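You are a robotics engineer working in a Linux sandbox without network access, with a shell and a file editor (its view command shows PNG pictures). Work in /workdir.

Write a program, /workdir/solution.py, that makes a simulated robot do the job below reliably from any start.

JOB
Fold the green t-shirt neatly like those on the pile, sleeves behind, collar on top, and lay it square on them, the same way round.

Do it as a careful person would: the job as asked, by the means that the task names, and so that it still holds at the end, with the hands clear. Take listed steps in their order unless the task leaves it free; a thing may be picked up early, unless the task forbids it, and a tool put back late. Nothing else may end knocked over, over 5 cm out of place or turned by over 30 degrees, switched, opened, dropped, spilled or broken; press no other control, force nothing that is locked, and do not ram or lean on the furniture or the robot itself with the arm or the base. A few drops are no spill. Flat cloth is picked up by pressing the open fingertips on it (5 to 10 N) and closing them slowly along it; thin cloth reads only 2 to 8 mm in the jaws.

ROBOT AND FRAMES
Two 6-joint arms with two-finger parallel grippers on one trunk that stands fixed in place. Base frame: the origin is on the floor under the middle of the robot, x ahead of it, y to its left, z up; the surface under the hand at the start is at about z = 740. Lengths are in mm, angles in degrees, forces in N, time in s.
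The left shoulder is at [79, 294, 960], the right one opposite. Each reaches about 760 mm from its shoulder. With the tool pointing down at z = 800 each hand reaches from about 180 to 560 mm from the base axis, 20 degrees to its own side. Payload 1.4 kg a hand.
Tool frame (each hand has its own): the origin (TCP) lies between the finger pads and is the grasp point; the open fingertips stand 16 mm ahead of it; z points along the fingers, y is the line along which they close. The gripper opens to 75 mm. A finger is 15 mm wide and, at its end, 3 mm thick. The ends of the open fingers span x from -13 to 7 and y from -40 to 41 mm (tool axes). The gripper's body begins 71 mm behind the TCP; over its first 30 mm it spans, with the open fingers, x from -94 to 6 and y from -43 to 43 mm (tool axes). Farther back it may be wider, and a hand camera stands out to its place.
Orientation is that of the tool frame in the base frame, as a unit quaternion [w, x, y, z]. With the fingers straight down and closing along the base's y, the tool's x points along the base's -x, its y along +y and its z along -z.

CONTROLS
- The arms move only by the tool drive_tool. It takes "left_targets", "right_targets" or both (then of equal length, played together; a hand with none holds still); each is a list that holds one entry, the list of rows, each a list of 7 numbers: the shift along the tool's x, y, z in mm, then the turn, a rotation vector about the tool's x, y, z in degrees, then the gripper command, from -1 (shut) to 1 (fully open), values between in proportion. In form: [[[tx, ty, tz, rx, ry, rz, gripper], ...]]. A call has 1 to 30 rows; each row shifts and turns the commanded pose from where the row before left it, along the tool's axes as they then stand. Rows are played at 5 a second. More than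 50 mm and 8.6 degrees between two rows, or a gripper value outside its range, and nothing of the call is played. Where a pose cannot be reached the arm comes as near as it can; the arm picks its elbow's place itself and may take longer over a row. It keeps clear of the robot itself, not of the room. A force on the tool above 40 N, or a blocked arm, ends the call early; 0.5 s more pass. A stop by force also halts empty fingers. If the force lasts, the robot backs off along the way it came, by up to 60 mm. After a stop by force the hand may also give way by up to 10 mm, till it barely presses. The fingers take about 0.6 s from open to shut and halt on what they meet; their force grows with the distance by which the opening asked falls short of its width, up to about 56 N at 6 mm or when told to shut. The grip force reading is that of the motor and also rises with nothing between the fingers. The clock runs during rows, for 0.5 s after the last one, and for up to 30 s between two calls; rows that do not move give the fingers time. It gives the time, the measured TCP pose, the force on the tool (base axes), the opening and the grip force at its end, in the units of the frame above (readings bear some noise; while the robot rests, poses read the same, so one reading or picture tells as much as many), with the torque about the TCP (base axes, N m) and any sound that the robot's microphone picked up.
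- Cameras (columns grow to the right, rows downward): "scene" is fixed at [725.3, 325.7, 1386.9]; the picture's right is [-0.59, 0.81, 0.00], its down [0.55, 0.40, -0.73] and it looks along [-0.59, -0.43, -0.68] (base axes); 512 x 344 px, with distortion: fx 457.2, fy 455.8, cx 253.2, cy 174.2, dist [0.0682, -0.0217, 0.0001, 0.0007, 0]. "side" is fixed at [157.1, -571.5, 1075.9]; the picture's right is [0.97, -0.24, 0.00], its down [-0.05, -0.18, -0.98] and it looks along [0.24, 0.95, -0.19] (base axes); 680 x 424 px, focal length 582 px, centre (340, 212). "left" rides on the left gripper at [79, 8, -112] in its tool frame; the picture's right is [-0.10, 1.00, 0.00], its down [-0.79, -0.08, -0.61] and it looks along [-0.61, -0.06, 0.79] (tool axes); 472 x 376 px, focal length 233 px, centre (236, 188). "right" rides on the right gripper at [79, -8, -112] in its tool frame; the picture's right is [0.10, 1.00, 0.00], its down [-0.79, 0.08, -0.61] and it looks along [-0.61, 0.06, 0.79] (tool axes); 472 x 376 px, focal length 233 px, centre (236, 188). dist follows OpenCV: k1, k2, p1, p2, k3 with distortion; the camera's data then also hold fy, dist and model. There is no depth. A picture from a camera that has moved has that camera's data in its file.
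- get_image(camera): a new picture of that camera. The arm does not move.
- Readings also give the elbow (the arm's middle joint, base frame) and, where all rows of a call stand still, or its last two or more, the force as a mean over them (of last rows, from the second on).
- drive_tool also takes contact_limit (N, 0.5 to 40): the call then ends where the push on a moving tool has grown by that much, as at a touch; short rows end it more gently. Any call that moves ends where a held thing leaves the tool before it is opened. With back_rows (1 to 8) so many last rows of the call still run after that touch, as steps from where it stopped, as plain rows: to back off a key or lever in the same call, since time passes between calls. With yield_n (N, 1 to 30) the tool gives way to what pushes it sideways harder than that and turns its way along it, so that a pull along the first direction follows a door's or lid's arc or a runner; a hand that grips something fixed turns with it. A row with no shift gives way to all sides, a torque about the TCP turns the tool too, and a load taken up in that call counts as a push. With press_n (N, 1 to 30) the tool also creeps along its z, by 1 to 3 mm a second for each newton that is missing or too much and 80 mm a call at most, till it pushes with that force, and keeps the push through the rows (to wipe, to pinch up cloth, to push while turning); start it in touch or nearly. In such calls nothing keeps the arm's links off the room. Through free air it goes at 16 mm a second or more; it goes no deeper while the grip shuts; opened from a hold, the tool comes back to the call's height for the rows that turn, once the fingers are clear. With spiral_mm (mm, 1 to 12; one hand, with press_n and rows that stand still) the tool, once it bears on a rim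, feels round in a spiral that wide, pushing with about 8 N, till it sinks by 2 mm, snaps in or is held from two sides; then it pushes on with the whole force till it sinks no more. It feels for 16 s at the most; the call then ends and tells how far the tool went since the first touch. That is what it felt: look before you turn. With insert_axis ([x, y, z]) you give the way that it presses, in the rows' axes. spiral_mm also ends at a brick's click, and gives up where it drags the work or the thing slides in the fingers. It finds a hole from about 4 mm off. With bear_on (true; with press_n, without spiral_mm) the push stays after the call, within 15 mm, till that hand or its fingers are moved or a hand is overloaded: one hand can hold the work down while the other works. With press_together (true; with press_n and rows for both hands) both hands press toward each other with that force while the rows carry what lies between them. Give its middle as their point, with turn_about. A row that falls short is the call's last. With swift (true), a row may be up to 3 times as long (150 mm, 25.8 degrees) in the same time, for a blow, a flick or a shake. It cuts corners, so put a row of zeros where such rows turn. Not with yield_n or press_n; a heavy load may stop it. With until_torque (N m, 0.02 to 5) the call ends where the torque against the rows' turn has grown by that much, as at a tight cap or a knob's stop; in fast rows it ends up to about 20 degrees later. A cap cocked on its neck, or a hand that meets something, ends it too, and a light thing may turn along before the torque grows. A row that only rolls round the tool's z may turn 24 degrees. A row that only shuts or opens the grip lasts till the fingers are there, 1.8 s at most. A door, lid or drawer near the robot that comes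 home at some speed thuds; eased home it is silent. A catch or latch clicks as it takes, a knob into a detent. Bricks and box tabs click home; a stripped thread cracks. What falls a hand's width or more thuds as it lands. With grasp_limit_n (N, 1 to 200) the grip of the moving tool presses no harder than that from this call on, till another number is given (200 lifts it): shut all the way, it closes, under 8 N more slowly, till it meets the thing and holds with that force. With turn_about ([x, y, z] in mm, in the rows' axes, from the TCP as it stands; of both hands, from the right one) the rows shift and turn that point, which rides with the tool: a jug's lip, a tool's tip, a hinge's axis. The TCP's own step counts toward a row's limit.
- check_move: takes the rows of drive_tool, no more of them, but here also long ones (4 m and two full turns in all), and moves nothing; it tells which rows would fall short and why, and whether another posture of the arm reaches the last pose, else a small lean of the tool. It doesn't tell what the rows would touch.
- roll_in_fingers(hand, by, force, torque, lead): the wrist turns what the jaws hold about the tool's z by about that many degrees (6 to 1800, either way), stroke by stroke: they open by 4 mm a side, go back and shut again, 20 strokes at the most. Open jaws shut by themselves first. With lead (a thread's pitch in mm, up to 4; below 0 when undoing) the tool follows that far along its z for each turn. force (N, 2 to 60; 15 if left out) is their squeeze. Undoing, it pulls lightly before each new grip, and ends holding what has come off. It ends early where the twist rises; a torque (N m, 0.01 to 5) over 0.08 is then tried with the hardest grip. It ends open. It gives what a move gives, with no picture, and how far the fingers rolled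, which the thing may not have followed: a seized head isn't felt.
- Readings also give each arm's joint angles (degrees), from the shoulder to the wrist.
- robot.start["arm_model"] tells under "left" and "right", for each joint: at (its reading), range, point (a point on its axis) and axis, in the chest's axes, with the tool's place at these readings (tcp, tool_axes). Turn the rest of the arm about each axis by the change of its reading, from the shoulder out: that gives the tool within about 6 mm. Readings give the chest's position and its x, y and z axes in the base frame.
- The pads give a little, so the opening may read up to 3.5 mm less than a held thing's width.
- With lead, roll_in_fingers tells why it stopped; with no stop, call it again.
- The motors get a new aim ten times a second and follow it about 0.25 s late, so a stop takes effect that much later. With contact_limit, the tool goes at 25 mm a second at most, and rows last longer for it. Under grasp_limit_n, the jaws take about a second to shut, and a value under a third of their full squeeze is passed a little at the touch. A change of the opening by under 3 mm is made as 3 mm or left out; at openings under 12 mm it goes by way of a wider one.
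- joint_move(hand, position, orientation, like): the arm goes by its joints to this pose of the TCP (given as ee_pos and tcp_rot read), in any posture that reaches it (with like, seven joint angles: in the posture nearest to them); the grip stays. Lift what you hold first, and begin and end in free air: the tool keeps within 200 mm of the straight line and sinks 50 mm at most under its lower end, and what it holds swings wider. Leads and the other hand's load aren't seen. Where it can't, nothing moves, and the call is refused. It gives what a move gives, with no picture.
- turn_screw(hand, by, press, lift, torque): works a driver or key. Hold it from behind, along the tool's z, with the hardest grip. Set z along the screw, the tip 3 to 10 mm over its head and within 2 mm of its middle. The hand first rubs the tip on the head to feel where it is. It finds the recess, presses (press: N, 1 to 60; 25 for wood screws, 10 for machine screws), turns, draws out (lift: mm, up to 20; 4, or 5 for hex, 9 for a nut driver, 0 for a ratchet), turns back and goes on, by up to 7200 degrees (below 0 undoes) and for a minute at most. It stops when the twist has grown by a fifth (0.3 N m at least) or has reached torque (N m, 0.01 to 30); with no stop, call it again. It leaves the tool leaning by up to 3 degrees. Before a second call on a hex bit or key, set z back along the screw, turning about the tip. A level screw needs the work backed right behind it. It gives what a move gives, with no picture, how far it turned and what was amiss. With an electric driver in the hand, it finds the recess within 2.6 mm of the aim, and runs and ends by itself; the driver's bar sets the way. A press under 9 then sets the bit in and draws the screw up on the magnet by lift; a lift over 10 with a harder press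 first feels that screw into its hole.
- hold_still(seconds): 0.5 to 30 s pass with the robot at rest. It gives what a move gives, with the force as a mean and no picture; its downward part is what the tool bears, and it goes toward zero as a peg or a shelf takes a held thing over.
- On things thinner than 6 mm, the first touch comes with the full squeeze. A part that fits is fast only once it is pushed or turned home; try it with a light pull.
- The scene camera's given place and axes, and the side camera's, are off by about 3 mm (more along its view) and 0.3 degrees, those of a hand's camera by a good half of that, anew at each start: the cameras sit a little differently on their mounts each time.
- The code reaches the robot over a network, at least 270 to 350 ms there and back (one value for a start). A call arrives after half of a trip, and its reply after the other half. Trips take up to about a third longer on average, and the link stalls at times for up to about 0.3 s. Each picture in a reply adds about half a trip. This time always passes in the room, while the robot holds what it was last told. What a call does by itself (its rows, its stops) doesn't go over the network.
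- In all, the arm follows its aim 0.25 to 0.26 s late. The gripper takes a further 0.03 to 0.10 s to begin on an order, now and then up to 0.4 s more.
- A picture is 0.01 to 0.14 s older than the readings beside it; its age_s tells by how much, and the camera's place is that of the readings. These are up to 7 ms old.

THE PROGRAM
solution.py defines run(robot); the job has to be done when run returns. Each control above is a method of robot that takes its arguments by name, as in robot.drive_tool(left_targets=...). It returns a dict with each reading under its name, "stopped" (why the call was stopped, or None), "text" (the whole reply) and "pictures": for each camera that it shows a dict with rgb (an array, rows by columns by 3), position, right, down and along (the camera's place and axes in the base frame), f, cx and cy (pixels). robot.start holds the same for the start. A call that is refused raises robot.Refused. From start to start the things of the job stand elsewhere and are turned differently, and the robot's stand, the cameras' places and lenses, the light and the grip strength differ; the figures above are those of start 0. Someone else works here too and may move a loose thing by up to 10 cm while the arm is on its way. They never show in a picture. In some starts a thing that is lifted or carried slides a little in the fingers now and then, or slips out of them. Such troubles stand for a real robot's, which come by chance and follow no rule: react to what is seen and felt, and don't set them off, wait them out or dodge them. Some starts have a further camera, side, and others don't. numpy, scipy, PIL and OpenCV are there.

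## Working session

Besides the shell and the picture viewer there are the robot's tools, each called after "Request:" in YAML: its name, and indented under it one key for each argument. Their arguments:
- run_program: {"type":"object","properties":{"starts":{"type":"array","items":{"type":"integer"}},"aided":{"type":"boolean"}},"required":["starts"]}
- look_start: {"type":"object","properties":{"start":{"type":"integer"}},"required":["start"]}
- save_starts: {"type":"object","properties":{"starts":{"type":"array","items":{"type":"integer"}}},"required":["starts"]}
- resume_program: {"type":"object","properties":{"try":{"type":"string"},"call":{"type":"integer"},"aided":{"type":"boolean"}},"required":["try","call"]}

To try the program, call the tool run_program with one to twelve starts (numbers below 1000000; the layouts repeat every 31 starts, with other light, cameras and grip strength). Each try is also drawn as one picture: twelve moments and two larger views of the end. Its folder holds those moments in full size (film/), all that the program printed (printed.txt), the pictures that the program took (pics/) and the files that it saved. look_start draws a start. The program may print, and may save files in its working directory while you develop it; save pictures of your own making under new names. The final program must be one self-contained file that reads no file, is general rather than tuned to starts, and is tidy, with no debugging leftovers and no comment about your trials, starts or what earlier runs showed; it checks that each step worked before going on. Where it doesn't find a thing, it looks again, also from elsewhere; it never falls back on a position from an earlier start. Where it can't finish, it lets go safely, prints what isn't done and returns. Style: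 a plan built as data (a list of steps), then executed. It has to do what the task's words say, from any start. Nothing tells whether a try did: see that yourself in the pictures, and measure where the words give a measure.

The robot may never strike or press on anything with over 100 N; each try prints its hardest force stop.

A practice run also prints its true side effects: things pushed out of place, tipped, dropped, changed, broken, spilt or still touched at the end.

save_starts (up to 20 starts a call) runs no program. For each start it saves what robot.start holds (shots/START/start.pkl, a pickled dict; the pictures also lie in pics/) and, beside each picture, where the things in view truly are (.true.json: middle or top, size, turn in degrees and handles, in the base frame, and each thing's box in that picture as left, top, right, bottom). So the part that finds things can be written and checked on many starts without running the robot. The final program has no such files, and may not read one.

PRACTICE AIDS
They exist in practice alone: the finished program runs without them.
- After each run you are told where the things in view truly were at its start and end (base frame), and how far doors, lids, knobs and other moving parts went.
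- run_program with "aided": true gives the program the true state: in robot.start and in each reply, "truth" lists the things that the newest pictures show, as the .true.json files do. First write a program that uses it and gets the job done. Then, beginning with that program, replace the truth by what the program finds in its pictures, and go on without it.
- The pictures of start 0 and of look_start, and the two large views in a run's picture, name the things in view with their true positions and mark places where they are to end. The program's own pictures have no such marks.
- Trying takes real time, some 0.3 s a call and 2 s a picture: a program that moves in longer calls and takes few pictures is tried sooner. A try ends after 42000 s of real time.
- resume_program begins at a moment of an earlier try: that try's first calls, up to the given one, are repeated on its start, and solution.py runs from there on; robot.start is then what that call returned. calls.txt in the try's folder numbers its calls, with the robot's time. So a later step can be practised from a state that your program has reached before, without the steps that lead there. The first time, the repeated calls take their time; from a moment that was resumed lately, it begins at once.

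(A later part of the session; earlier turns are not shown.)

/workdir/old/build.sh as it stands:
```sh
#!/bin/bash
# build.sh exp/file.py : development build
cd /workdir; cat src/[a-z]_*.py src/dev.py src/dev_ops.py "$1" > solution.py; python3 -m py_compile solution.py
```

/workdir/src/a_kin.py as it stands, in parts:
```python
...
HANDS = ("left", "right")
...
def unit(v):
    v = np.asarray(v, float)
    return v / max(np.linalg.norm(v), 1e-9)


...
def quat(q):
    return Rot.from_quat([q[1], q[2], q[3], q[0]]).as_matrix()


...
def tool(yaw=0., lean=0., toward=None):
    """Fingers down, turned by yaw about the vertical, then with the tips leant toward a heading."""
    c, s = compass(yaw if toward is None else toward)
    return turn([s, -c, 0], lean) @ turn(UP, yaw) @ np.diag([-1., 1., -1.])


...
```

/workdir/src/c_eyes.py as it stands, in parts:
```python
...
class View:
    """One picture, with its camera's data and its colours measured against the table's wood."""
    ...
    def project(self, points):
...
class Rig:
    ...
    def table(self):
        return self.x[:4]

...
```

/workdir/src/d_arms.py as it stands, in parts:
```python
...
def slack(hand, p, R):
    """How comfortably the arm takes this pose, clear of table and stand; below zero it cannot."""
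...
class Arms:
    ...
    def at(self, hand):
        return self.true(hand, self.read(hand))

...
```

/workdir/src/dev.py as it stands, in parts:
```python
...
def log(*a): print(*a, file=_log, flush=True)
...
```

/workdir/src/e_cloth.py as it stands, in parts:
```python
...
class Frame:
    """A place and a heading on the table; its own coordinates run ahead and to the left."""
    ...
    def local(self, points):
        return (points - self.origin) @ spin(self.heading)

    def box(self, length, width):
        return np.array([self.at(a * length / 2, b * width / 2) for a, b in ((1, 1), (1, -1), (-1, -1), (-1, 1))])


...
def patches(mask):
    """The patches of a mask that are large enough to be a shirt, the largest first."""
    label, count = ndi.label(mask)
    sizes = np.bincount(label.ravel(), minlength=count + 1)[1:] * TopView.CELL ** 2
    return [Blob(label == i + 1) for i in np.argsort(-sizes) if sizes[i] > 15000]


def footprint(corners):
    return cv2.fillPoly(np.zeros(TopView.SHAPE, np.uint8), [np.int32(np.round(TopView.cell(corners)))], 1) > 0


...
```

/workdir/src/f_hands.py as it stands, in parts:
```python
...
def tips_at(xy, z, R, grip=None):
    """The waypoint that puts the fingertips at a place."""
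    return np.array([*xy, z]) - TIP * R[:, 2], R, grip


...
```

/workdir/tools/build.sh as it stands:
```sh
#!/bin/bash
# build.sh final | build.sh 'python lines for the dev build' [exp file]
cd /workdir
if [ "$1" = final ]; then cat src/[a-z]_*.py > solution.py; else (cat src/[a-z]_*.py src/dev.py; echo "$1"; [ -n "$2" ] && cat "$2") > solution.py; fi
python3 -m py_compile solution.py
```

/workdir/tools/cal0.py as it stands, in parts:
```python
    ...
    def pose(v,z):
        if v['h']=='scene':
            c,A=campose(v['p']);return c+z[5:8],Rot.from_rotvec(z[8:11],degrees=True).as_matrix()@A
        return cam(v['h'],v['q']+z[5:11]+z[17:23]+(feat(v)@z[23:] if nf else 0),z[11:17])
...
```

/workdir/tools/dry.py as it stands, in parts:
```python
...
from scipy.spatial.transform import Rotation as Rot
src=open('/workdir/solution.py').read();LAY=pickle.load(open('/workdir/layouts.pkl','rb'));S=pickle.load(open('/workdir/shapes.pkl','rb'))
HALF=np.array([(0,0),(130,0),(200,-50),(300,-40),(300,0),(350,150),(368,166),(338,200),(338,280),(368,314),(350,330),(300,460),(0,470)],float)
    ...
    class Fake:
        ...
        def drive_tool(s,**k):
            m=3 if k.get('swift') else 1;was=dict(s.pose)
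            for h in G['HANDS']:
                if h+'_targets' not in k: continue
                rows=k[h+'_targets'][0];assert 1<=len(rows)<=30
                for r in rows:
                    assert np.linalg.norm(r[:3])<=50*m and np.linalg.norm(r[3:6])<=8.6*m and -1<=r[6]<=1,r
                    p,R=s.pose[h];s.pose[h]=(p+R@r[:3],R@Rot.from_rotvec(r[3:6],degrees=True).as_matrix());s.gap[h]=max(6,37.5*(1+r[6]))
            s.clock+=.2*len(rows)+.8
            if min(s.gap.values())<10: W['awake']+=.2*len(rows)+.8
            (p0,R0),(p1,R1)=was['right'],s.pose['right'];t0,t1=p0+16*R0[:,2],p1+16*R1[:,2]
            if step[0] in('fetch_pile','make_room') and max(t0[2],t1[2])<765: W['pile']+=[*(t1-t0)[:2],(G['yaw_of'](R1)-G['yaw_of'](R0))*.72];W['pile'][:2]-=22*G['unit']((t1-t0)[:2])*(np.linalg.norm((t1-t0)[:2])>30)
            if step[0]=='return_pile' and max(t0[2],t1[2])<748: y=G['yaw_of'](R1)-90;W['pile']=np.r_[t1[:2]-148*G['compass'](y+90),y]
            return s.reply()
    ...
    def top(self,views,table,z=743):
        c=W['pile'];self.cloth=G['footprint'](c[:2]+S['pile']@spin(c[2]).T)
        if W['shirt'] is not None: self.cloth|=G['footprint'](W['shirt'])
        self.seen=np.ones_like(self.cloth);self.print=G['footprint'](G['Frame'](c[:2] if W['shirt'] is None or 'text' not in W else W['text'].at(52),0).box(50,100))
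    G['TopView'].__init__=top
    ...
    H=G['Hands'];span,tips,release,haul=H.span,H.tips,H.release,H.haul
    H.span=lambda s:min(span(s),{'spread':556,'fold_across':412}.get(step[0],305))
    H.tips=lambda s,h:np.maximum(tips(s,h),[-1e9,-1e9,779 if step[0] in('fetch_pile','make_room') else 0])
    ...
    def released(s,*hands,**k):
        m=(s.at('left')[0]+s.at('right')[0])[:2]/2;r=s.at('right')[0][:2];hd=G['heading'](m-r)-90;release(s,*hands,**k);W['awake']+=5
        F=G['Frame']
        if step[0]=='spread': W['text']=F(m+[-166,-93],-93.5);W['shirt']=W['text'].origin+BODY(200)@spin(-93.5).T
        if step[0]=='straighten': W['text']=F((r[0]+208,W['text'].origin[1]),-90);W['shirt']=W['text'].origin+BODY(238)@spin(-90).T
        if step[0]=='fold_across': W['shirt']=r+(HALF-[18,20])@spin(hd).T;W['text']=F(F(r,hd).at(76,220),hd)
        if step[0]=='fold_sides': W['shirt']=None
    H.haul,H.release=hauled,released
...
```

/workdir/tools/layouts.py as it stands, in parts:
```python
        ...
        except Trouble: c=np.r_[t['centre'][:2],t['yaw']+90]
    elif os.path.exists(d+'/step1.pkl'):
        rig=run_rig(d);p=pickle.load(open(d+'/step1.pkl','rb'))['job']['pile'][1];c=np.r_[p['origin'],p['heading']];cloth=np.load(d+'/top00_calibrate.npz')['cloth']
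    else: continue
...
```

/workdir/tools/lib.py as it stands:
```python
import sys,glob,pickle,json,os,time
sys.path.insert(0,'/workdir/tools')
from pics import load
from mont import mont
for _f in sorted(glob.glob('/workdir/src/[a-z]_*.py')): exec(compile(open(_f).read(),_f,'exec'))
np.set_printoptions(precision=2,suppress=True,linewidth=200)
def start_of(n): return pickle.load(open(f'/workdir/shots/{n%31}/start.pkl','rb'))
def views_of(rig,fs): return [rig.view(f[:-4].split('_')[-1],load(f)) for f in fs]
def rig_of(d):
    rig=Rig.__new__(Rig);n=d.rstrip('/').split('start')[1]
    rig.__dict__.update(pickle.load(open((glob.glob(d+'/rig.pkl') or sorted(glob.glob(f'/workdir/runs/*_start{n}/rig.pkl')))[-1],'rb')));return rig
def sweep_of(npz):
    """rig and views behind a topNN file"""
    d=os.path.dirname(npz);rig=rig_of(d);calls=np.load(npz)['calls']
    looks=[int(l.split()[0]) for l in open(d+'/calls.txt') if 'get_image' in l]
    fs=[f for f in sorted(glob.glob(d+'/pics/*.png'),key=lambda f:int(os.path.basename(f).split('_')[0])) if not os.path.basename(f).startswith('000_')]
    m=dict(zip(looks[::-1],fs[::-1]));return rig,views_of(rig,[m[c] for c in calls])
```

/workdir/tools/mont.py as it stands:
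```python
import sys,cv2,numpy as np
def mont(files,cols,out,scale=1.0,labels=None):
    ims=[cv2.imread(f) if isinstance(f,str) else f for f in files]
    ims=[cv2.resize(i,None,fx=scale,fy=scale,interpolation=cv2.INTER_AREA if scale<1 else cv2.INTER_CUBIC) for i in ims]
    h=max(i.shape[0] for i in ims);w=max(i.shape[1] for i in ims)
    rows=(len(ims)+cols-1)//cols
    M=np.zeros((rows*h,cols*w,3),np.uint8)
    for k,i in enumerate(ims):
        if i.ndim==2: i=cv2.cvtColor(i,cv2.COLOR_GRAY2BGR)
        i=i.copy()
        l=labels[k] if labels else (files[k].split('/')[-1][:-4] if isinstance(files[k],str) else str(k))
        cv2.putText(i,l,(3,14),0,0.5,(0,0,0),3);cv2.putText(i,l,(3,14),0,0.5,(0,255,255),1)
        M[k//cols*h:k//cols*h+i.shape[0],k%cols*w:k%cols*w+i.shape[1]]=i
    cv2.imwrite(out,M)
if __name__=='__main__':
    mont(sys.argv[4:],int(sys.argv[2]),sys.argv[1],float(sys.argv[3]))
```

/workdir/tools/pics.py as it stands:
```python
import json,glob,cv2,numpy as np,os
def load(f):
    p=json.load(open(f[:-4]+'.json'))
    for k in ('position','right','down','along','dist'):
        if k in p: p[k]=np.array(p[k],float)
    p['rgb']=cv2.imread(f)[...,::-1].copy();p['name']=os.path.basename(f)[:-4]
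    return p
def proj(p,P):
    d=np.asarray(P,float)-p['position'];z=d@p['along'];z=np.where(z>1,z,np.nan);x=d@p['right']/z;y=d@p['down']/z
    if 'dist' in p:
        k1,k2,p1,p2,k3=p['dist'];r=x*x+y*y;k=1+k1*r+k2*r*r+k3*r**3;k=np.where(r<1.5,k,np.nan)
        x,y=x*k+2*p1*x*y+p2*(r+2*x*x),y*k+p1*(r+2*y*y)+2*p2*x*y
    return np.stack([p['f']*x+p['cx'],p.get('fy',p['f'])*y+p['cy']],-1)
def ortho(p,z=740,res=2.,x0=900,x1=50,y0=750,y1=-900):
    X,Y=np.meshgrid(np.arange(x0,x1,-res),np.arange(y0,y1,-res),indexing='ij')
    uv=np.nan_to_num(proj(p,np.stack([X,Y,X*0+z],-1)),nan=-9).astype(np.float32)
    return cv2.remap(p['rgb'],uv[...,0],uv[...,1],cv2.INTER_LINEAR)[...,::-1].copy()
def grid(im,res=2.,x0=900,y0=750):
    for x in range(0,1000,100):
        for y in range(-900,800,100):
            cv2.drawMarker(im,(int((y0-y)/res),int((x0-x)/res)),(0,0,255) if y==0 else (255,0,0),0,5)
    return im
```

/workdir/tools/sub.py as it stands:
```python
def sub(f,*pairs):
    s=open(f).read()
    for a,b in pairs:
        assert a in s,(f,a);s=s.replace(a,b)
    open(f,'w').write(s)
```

```bash
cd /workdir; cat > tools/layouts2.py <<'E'
import sys;sys.path.insert(0,'/workdir/tools')
from lib import *
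os.chdir('/workdir');out=pickle.load(open('layouts.pkl','rb'))
for d in sorted(glob.glob('runs/035_start*')):
    n=int(d.split('start')[1])%31
    print(n,[l.strip()[:90] for l in open(d+'/log.txt') if l.startswith(('fit','pile','#'))])
    rig=rig_of(d);p=pickle.load(open(d+'/step1.pkl','rb'))['job']['pile'][1];c=np.r_[p['origin'],p['heading']];cloth=np.load(d+'/top00_calibrate.npz')['cloth']
    out[n]=dict(table=rig.table.copy(),pile=c,heap=patches(cloth&~footprint(Frame(c[:2],c[2]).box(385,315)))[0].rim)
pickle.dump(out,open('layouts.pkl','wb'));print(sorted(out))
E
python3 tools/layouts2.py; sed -i "s/W\['shirt'\]=r+(HALF-\[18,20\])@spin(hd).T;W\['text'\]=F(F(r,hd).at(76,220),hd)/W['shirt']=r+(HALF-[18,20])@spin(hd).T;W['text']=F(F(r,hd).at(77,220),hd)/; s/.get(step\[0\],305)/.get(step[0],285)/; s/if step\[0\]=='fold_sides': W\['shirt'\]=None/if step[0]=='fold_sides': W['shirt']=None;W['text']=F(F(W['pile'][:2],W['pile'][2]).at(-85),W['pile'][2])/; s/W\['shirt'\] is None or 'text' not in W/'text' not in W/" tools/dry.py
python3 - <<'E'
import sys;sys.path.insert(0,'/workdir/tools')
from sub import sub
sub('/workdir/tools/dry.py',("""y=G['yaw_of'](R1)-90;W['pile']=np.r_[t1[:2]-148*G['compass'](y+90),y]""","""pass
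            if step[0]=='return_pile' and 'right_targets' in k:
                p,R=p0,R0
                for r in k['right_targets'][0]:
                    p,R=p+R@r[:3],R@Rot.from_rotvec(r[3:6],degrees=True).as_matrix();t=p+16*R[:,2]
                    if t[2]>750: continue
                    for s_ in list((1,-1))*30:
                        P=G['Frame'](W['pile'][:2],W['pile'][2]);a,l=P.local(t[:2]+s_*37*R[:2,1]);pen=min(150-l,2)
                        if pen>0: d=pen/(1+a*a/16000);W['pile']=np.r_[P.at(0,-d),P.heading-np.degrees(d*a/16000)]"""),
("""-=22*G['unit']((t1-t0)[:2])*(np.linalg.norm((t1-t0)[:2])>30)""","""-=(22*G['unit']((t1-t0)[:2])-[14,0])*(np.linalg.norm((t1-t0)[:2])>30)"""))
E
tools/build.sh 'LAST=99'; (python3 tools/dry.py $(seq 0 15) > /tmp/d1.txt 2>&1 &  python3 tools/dry.py $(seq 16 30) > /tmp/d2.txt 2>&1; wait); cat /tmp/d1.txt /tmp/d2.txt | cut -c1-420
```

```text
18 ['fit 0.92 [ 232.2  927.4 -697.8  602.6    0.1   -0.2   -1.2    1.     2.2   -0.    -0.9    ', 'pile [512, -459] 4 L349 W276 neck3 fill0.97']
21 ['fit 0.82 [ 147.2  837.6 -802.7  495.8   -0.3    0.6   -0.3   -0.7   -1.3    0.8    2.2    ', 'pile [461, -454] -5 L341 W273 neck7 fill0.98']
22 ['fit 0.84 [ 144.4  837.6 -793.4  504.6    0.3   -0.3   -0.2   -0.8    1.7   -0.1   -2.6    ', 'pile [427, -459] -11 L342 W273 neck5 fill0.97']
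23 ['fit 0.81 [ 196.4  894.7 -738.3  559.4    0.9   -0.8   -0.7    0.1    1.    -0.3   -1.8    ', 'pile [547, -419] 10 L346 W272 neck3 fill0.97']
24 ['fit 0.91 [ 134.7  831.8 -648.9  641.1   -0.4    0.5   -0.3   -0.7    0.6   -0.     5.3   -', 'pile [425, -394] -17 L345 W277 neck4 fill0.97']
25 ['fit 0.90 [ 192.2  886.2 -751.2  543.6   -0.4    0.3   -1.1    0.9   -1.4   -0.9    0.5   -', 'pile [447, -454] 6 L345 W274 neck5 fill0.97']
26 ['fit 0.86 [ 190.6  884.2 -859.9  441.5   -0.6    0.4   -0.8   -0.7   -0.1   -0.9    3.4    ', 'pile [447, -633] -0 L350 W281 neck4 fill0.96']
27 ['fit 0.86 [ 240.6  932.4 -690.2  605.8    0.6   -0.7   -0.8    0.8    1.3    0.2   -1.1    ', 'pile [508, -446] -12 L344 W274 neck5 fill0.97']
28 ['fit 0.87 [ 138.7  831.7 -843.6  454.8    0.4   -0.2   -0.4   -0.3    2.8    0.1   -1.7   -', 'pile [416, -592] -2 L344 W275 neck9 fill0.97']
29 ['fit 0.87 [ 141.7  836.4 -751.4  544.    -0.3    0.1   -0.4   -0.5   -0.2   -0.7    3.5   -', 'pile [426, -433] -12 L341 W277 neck9 fill0.97']
30 ['fit 0.88 [ 200.3  891.9 -755.6  543.    -0.6    0.5   -0.7    0.5   -3.1   -0.6   -0.7    ', 'pile [461, -547] -3 L344 W276 neck4 fill0.97']
[0, 1, 2, 3, 4, 5, 6, 7, 8, 9, 10, 11, 12, 13, 14, 15, 16, 17, 18, 19, 20, 21, 22, 23, 24, 25, 26, 27, 28, 29, 30]
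0 sim 283 awake 109 cpu 10 [] staging [490, -190] -10.0;   home [2, -3] 1
1 sim 285 awake 108 cpu 9 [] staging [440, -160] -10.0;   home [1, -2] -1
2 sim 285 awake 108 cpu 11 ['fold_sides:c223 NEAR 151'] staging [470, -190] -10.0;   home [11, -4] 2
3 sim 286 awake 108 cpu 10 [] staging [440, -170] -10.0;   home [7, -2] -1
4 sim 284 awake 108 cpu 11 [] staging [440, -160] -10.0;   home [1, -2] 1
5 sim 287 awake 109 cpu 12 [] staging [500, -190] -10.0;   home [13, -5] 1
6 sim 285 awake 108 cpu 12 [] staging [470, -180] -10.0;   home [1, -3] 1
7 sim 264 awake 99 cpu 11 [] staging [480, -190] -10.0;   home [2, -2] 0
8 sim 263 awake 99 cpu 10 ['fold_sides:c176 NEAR 151'] staging [440, -180] -10.0;   home [0, -3] -1
9 sim 265 awake 98 cpu 11 [] staging [450, -160] -10.0;   home [-1, -3] -1
10 sim 283 awake 108 cpu 11 [] staging [490, -180] -10.0;   home [1, -3] 1
11 sim 288 awake 109 cpu 11 [] staging [480, -190] -10.0;   home [3, -3] 1
12 sim 263 awake 99 cpu 11 [] staging [500, -180] -10.0;   home [4, -42] 7
13 sim 286 awake 109 cpu 11 ['fold_sides:c198 NEAR 149', 'fold_sides:c199 NEAR 147'] staging [470, -200] -10.0;   home [1, -3] 1
14 sim 263 awake 109 cpu 10 ['fold_sides:c198 NEAR 148', 'fold_sides:c199 NEAR 146'] staging [450, -210] -10.0;   home [9, -6] 2
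15 sim 243 awake 99 cpu 7 ['spread:c58 LOWX 227', 'fold_sides:c175 NEAR 148', 'fold_sides:c176 NEAR 146'] staging [450, -210] -10.0;   home [2, -3] -1
16 sim 265 awake 98 cpu 11 ['fold_sides:c175 NEAR 148', 'fold_sides:c176 NEAR 146'] staging [440, -210] -10.0;   home [2, -10] 0
17 sim 309 awake 109 cpu 11 [] staging [500, -180] -10.0;   home [-1, -3] 1
18 sim 284 awake 109 cpu 10 [] staging [500, -190] -10.0;   home [1, -3] 0
19 sim 285 awake 108 cpu 10 [] staging [440, -160] -10.0;   home [38, -7] -5
20 sim 264 awake 99 cpu 10 ['spread:c54 LOWX 213', 'spread:c56 LOWX 213', 'spread:c57 LOWX 213', 'spread:c58 LOWX 209'] staging [500, -180] -10.0;   home [27, -7] -4
21 sim 263 awake 98 cpu 11 [] staging [500, -180] -10.0;   home [20, -6] -2
22 sim 262 awake 98 cpu 11 [] staging [470, -180] -10.0;   home [6, -4] 0
23 sim 310 awake 109 cpu 12 [] staging [510, -180] -10.0;   home [-1, -3] 1
24 sim 265 awake 110 cpu 11 [] staging [470, -170] -10.0;   home [15, -9] 4
25 sim 284 awake 109 cpu 10 ['fold_sides:c199 NEAR 151'] staging [450, -190] -10.0;   home [-1, -3] 0
26 sim 287 awake 108 cpu 11 [] staging [500, -180] -10.0;   home [20, -5] -2
27 sim 285 awake 108 cpu 10 [] staging [490, -190] -10.0;   home [-9, -19] 5
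28 sim 265 awake 99 cpu 10 [] staging [460, -180] -10.0;   home [0, -3] 0
29 sim 286 awake 109 cpu 10 ['fold_sides:c198 NEAR 148', 'fold_sides:c199 NEAR 147'] staging [470, -200] -10.0;   home [7, -4] 0
30 sim 287 awake 109 cpu 11 [] staging [490, -180] -10.0;   home [7, -3] 2
```

```bash
cd /workdir && sed -n '/== fold_sides/,/== let_go/p' /tmp/dry/x_start14/log.txt | grep -v 'n[0-9]* *$' | cut -c1-200 | head -40; echo; sed -n '/== spread/,/== straighten/p' /tmp/dry/x_start20/log.txt | cut -c1-200 | head -14;  python3 -c "
import pickle;L=pickle.load(open('layouts.pkl','rb'))
for n in (15,20,24): print(n,L[n]['table'].round(),L[n]['pile'].round())"
```

```text
== fold_sides
pile [453, -210] -10 L347 W276 neck6 fill0.97
shirt [386, 276] -19.8 n1 sides [242.0, 231.0] back [96.0, 97.0, 97.0] front [239.0, 272.0, 245.0, 271.0, 237.0]
c192 195s r0 n3      | l [265, 170, 861] l5 e[0, 0, 0] F[1, 0, 1] g60.0
c194 197s r0 n3      | l [265, 170, 769] l5 e[0, 0, 0] F[1, 0, 1] g60.0
c195 200s r0 n11      | l [265, 170, 754] l5 e[0, 0, 0] F[1, 0, 1] g6.0
pinched [('left', [264, 170], -20, [0, 0], 6.0)]
c196 201s r0 n3      | l [263, 173, 772] l7 e[0, 0, 0] F[1, 0, 1] g6.0
c197 203s r0 n8      | r [504, 83, 857] l40 e[0, 0, 0] F[0, 0, 1] g75.0
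c198 205s r0 n3  NEAR 148    | r [504, 83, 769] l39 e[0, 0, 0] F[0, 0, 1] g75.0
c199 208s r0 n11  NEAR 146    | r [504, 83, 745] l39 e[0, 0, 0] F[0, 0, 1] g6.0
pinched [('right', [514, 80], -15, [0, 0], 6.0)]
c200 210s r0 n6      | l [287, 202, 951] l0 e[0, 0, 0] F[1, 0, 1] g6.0 | r [523, 87, 947] l40 e[0, 0, 0] F[0, 0, 1] g6.0
c201 211s r0 n1      | l [278, 206, 951] l0 e[0, 0, 0] F[1, 0, 1] g6.0 | r [532, 82, 947] l40 e[0, 0, 0] F[0, 0, 1] g6.0
c202 212s r0 n1      | l [268, 211, 951] l0 e[0, 0, 0] F[1, 0, 1] g6.0 | r [542, 78, 947] l40 e[0, 0, 0] F[0, 0, 1] g6.0
# span 285
c203 216s r0 n18      | l [279, -195, 1277] l78 e[0, 0, 0] F[1, 0, 1] g6.0 | r [527, -329, 1278] l75 e[0, 0, 0] F[0, 0, 1] g6.0
c204 220s r0 n14      | l [329, 43, 1090] l48 e[0, 0, 0] F[1, 0, 1] g6.0 | r [593, -24, 1087] l60 e[0, 0, 0] F[0, 0, 1] g6.0
c205 223s r0 n13      | l [271, -288, 811] l40 e[0, 0, 0] F[1, 0, 1] g6.0 | r [535, -348, 811] l40 e[0, 0, 0] F[0, 0, 1] g6.0
c206 225s r0 n5      | l [271, -288, 881] l40 e[0, 0, 0] F[1, 0, 1] g30.0 | r [535, -348, 881] l40 e[0, 0, 0] F[0, 0, 1] g30.0
c207 228s r0 n9      | r [295, -470, 1031] l9 e[0, 0, 0] F[0, 0, 1] g75.0
c211 231s r0 n7      | l [439, 96, 1107] l28 e[0, 0, 0] F[1, 0, 1] g75.0 | r [373, -529, 1089] l28 e[0, 0, 0] F[0, 0, 1] g75.0
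pile [453, -210] -10 L347 W276 neck6 fill0.97
shirt [369, -194] -10.2 n1 sides [141.0, 143.0] back [0.0, 90.0, 0.0] front [0.0, 253.0, 246.0, 258.0, 0.0]
CHECKPOINT 8 call 225 wall 9
# stack [453, -210] -10 L347 W276 neck6 fill0.97
== return_pile
pile [453, -210] -10 L347 W276 neck6 fill0.97
c227 242s r0 n6      | r [492, -26, 889] l15 e[0, 0, 0] F[0, 0, 1] g75.0
c228 244s r0 n7      | r [446, -67, 733] l19 e[0, 0, 0] F[0, 0, 1] g75.0
c229 248s r0 n15      | r [456, -281, 758] l21 e[0, 0, 0] F[0, 0, 1] g75.0
c230 250s r0 n4      | r [472, -238, 888] l21 e[0, 0, 0] F[0, 0, 1] g75.0
c231 253s r0 n13      | r [295, -470, 1031] l9 e[0, 0, 0] F[0, 0, 1] g75.0
pile [405, -430] -17 L347 W276 neck6 fill0.97
== let_go

== spread
pile [446, -497] -4 L348 W276 neck5 fill0.97
heap [[464, -145], [337, 264], [184, 104]] 118 reach 628 area 81988
c48 25s r0 n2     
c49 28s r0 n9      | r [337, 236, 858] l35 e[0, 0, 0] F[0, -1, 0] g60.0
c51 29s r0 n3      | r [338, 237, 769] l30 e[0, 0, 0] F[0, -1, 0] g60.0
c52 32s r0 n11      | r [338, 237, 745] l30 e[0, 0, 0] F[0, -1, 0] g6.0
pinched [('right', [341, 245], 66, [0, 0], 6.0)]
c53 35s r0 n10      | r [551, 32, 947] l40 e[0, 0, 0] F[0, -1, 0] g6.0
c54 37s r0 n6    LOWX 213  | l [214, 108, 859] l29 e[0, 0, 0] F[1, 0, 0] g48.8
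c56 38s r0 n3    LOWX 213  | l [214, 108, 772] l29 e[0, 0, 0] F[1, 0, 0] g48.8
c57 41s r0 n11    LOWX 213  | l [214, 108, 757] l29 e[0, 0, 0] F[1, 0, 0] g6.0
pinched [('left', [206, 107], 8, [0, 0], 6.0)]
c58 45s r0 n12    LOWX 209  | l [416, 335, 1051] l15 e[0, 0, 0] F[1, 0, 0] g6.0 | r [414, -157, 1050] l25 e[0, 0, 0] F[0, -1, 0] g6.0
15 [ 128.  832. -706.  598.] [ 454. -407.   11.]
20 [ 139.  835. -750.  549.] [ 446. -497.   -4.]
24 [ 135.  832. -649.  641.] [ 425. -394.  -17.]
```

```bash
cd /workdir && cat exp/e18* | cut -c1-220 | head -50; ls runs/027*/ ; cat runs/027*/log.txt 2>/dev/null | cut -c1-200 | tail -30; ls runs/027*/pics | tr '\n' ' ' | tail -c 900
```

```text
def push(d,c,goal,lean=22):
    a=d.a;v=goal[:2]-c[:2];dist=np.linalg.norm(v);n=int(dist/40)+1;way=np.linspace(c,goal,n+1)
    off=np.clip(-143*np.tan(np.radians(wrap(heading(v)-(c[2]+goal[2])/2+90))),-90,90);log('off',off)
    def P(k,out,z):
        R=tool(way[k,2]+90,-lean);p=way[k,:2]+spin(way[k,2])@[off,143+7+out];return (np.array([*p,z])-TIP*R[:,2],R,1.)
    log([round(float(slack('right',*P(k,0,743)[:2]))) for k in range(n+1)])
    a.move({'right':[P(0,35,860)]},75,swift=True);a.move({'right':[P(0,35,z) for z in (790,765,752,743)]});d.snap('right')
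    a.move({'right':[P(0,0,743)]+[P(k,0,743) for k in range(1,n+1)]},22.);d.snap('right','scene');a.move({'right':[P(n,30,750),P(n,45,860)]})
@guarded
def run(robot):
    WALL[0]=2400
    d=Dev(robot,'025_start0');a=d.a
    a.posture({'left':[-25,5,75,84,90,60]});c=pile(d)
    if DRY: c=np.array([441,-244,13.])
    push(d,c,np.array([508,-434,6.]));pile(d);d.snap()
    for q in ([-15,5,75,84,90,0],[-15,5,75,84,90,90],[-10,20,60,84,90,0]):
        a.posture({'right':q});a.look('right')
    d.truth('right')
calls.txt
film
film.png
log.txt
pics
printed.txt
rig.pkl
solution.py
states.pkl
resumed 025_start0 251.3 [[0, 0, -4], [-4, -2, 1]] {'left': 1.0, 'right': 1.0}
253.1s real   1 rows 4  | l [376, 393, 1094] lean 16 err [3, -2, 2] F [-1, -1, -1] gap 74.7
254.1s real   1 rows 1  | r [357, -302, 1080] lean 15 err [3, 2, -1] F [4, 1, 2] gap 75.0
PILE {38: array([ 441., -244.,   13.]), 37: array([ 443., -235.,   10.])}
off -25.019891666229604
[19, 19, 19, 19, 19, 19, 19]
256.6s real   2 rows 6  | r [374, -65, 877] lean 21 err [0, -2, 2] F [-3, -3, 0] gap 75.0
258.4s real   1 rows 5  | r [376, -61, 764] lean 20 err [2, 3, 6] F [0, 1, 2] gap 75.0
262.5s real  61 rows 14  | r [465, -277, 757] lean 20 err [-1, 5, 0] F [-5, 0, 0] gap 75.0
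265.1s real   6 rows 4  | r [461, -239, 867] lean 21 err [-2, -3, -8] F [0, -1, -2] gap 75.0
267.1s real   1 rows 6  | r [357, -305, 1077] lean 15 err [3, -1, -4] F [-4, 0, -5] gap 75.0
PILE {38: array([ 477., -428.,    8.]), 37: array([ 480., -417.,    6.])}
269.5s real   1 rows 1  | r [345, -380, 1079] lean 15 err [2, 1, -2] F [0, -1, -2] gap 75.0
272.0s real   1 rows 6  | r [396, -349, 1090] lean 15 err [1, 0, -2] F [2, 0, 0] gap 75.0
274.7s real   2 rows 6  | r [414, -369, 1067] lean 15 err [-1, -3, 1] F [-9, 2, -6] gap 75.0
TRUTH [[615, -369, 789], [615, -466, 790], [580, -430, 794], [551, -404, 788]] [647, -379, 781] 0.3 815.0
wall 91
262_right.json 262_right.png 265_right.json 265_right.png 268_right.json 268_right.png 270_right.json 270_right.png 271_scene.json 271_scene.png 274_right.json 274_right.png 275_scene.json 275_scene.png 276_side.json 276_side.png 278_right.json 278_right.png 280_right.json 280_right.png 282_right.json 282_right.png 283_right.json 283_right.png 
```

```bash
cd /workdir && python3 - <<'E'
import cv2,sys,numpy as np,glob
sys.path.insert(0,'tools')
from mont import mont
d=glob.glob('runs/027*')[0]
mont([d+'/pics/%s.png'%n for n in ('268_right','270_right','271_scene','276_side')]+[d+'/film/'+sorted(__import__('os').listdir(d+'/film'))[k] for k in (-4,-3)],3,'v/a.png',.95)
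E
```

```text
(no output)
```

View /workdir/v/a.png

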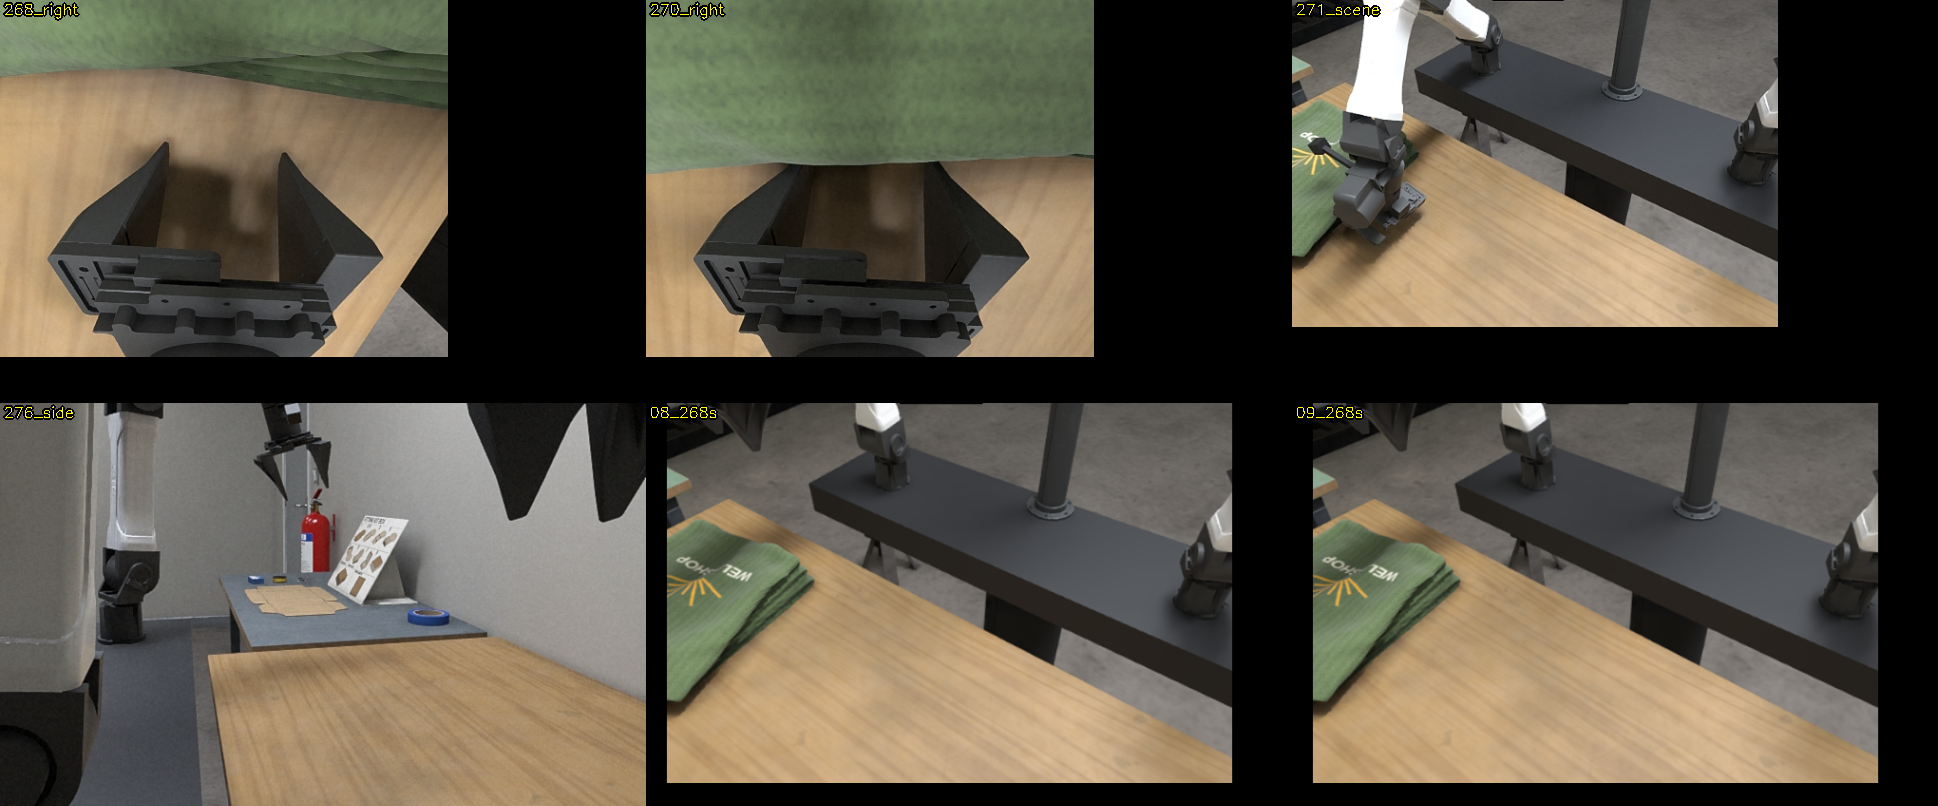

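```bash
cd /workdir/tools && cat > _e1.py <<'E'
from lib import *
for name,(h,side,lean) in dict(R22=('right',90,-22),R10=('right',90,-10),L22=('left',90,-22),L35=('left',90,-35),L50=('left',90,-50),LB45=('left',-90,45)).items():
    print(name)
    for hd in (-12,0,12,24):
        rows=[]
        for x in (360,420,480,540):
            ok=[y for y in range(20,-521,-10) if min(slack(h,*tips_at((x,y),z,tool(hd+side,lean))[:2]) for z in (743,800))>2]
            rows.append('x%d:%s'%(x,(ok[0],ok[-1]) if ok else '-'))
        print('  hd',hd,*rows)
E
python3 _e1.py
```

```text
R22
  hd -12 x360:(-50, -520) x420:(-100, -520) x480:(-170, -520) x540:(-300, -520)
  hd 0 x360:(-20, -520) x420:(-70, -520) x480:(-130, -520) x540:(-220, -520)
  hd 12 x360:(0, -460) x420:(-30, -480) x480:(-90, -490) x540:(-170, -500)
  hd 24 x360:(20, -400) x420:(0, -400) x480:(-50, -400) x540:(-120, -400)
R10
  hd -12 x360:(20, -520) x420:(-30, -520) x480:(-100, -520) x540:(-230, -520)
  hd 0 x360:(20, -510) x420:(-10, -520) x480:(-80, -520) x540:(-180, -520)
  hd 12 x360:(20, -440) x420:(10, -450) x480:(-50, -470) x540:(-140, -480)
  hd 24 x360:(20, -370) x420:(20, -370) x480:(-30, -370) x540:(-110, -380)
L22
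  hd -12 x360:(20, -40) x420:(20, -80) x480:(20, -110) x540:-
  hd 0 x360:- x420:- x480:(20, 10) x540:(20, -20)
  hd 12 x360:- x420:- x480:- x540:-
  hd 24 x360:- x420:- x480:- x540:-
L35
  hd -12 x360:(20, -50) x420:(20, -90) x480:(20, -130) x540:(20, 0)
  hd 0 x360:- x420:(20, 20) x480:(20, 0) x540:(20, -30)
  hd 12 x360:- x420:- x480:- x540:-
  hd 24 x360:- x420:- x480:- x540:-
L50
  hd -12 x360:- x420:- x480:- x540:-
  hd 0 x360:- x420:- x480:- x540:-
  hd 12 x360:- x420:- x480:- x540:-
  hd 24 x360:- x420:- x480:- x540:-
LB45
  hd -12 x360:(20, -260) x420:(20, -210) x480:(20, -130) x540:(20, 10)
  hd 0 x360:(20, -290) x420:(20, -240) x480:(20, -180) x540:(20, -90)
  hd 12 x360:(20, -300) x420:(20, -260) x480:(20, -210) x540:(20, -130)
  hd 24 x360:(20, -300) x420:(20, -270) x480:(20, -220) x540:(20, -160)
```

```bash
cd /workdir/tools && cat > _e1.py <<'E'
from lib import *
os.chdir('/workdir');ims=[]
# find start pictures in which a gripper is seen along its closing line
best=[]
for n in range(31):
    st=start_of(n)
    for cam in ('side','scene'):
        if cam not in st['pictures']: continue
        v=View(cam,st['pictures'][cam],{})
        for h in HANDS:
            p,R=np.array(st[h+'_ee_pos'],float),quat(st[h+'_tcp_rot']);uv=v.project(p[None])[0];d=p-v.pose[0]
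            if 40<uv[0]<v.rgb.shape[1]-40 and 90<uv[1]<v.rgb.shape[0]-30: best.append((-abs(unit(d)@R[:,1]),n,cam,h,np.linalg.norm(d)))
for b in sorted(best)[:3]:
    print(b);_,n,cam,h,_=b;st=start_of(n);v=View(cam,st['pictures'][cam],{});p,R=np.array(st[h+'_ee_pos'],float),quat(st[h+'_tcp_rot'])
    im=cv2.resize(np.uint8(255*(v.rgb[...,::-1]/255.)**.6),None,fx=3,fy=3,interpolation=cv2.INTER_CUBIC);s=np.sign((v.pose[0]-p)@R[:,1])
    for poly in ([(7,16),(6,-71),(6,-101),(-94,-101),(-94,-71),(-13,16)],):
        cv2.polylines(im,[np.int32(3*v.project(p+np.array([(x,39*s,z) for x,z in poly])@R.T))],True,(0,255,255),1)
    c=np.int32(3*v.project(p[None])[0]);im=np.pad(im,((500,500),(500,500),(0,0)));ims.append(im[c[1]+20:c[1]+620,c[0]+200:c[0]+800])
mont(ims,3,'v/a.png',1.,['a','b','c'])
E
python3 _e1.py
```

```text
(np.float64(-0.9943101434811712), 19, 'side', 'left', np.float64(796.2774767629686))
(np.float64(-0.9936753109922156), 27, 'side', 'right', np.float64(817.3336222131084))
(np.float64(-0.9920721318675404), 30, 'side', 'left', np.float64(768.168373470296))
```

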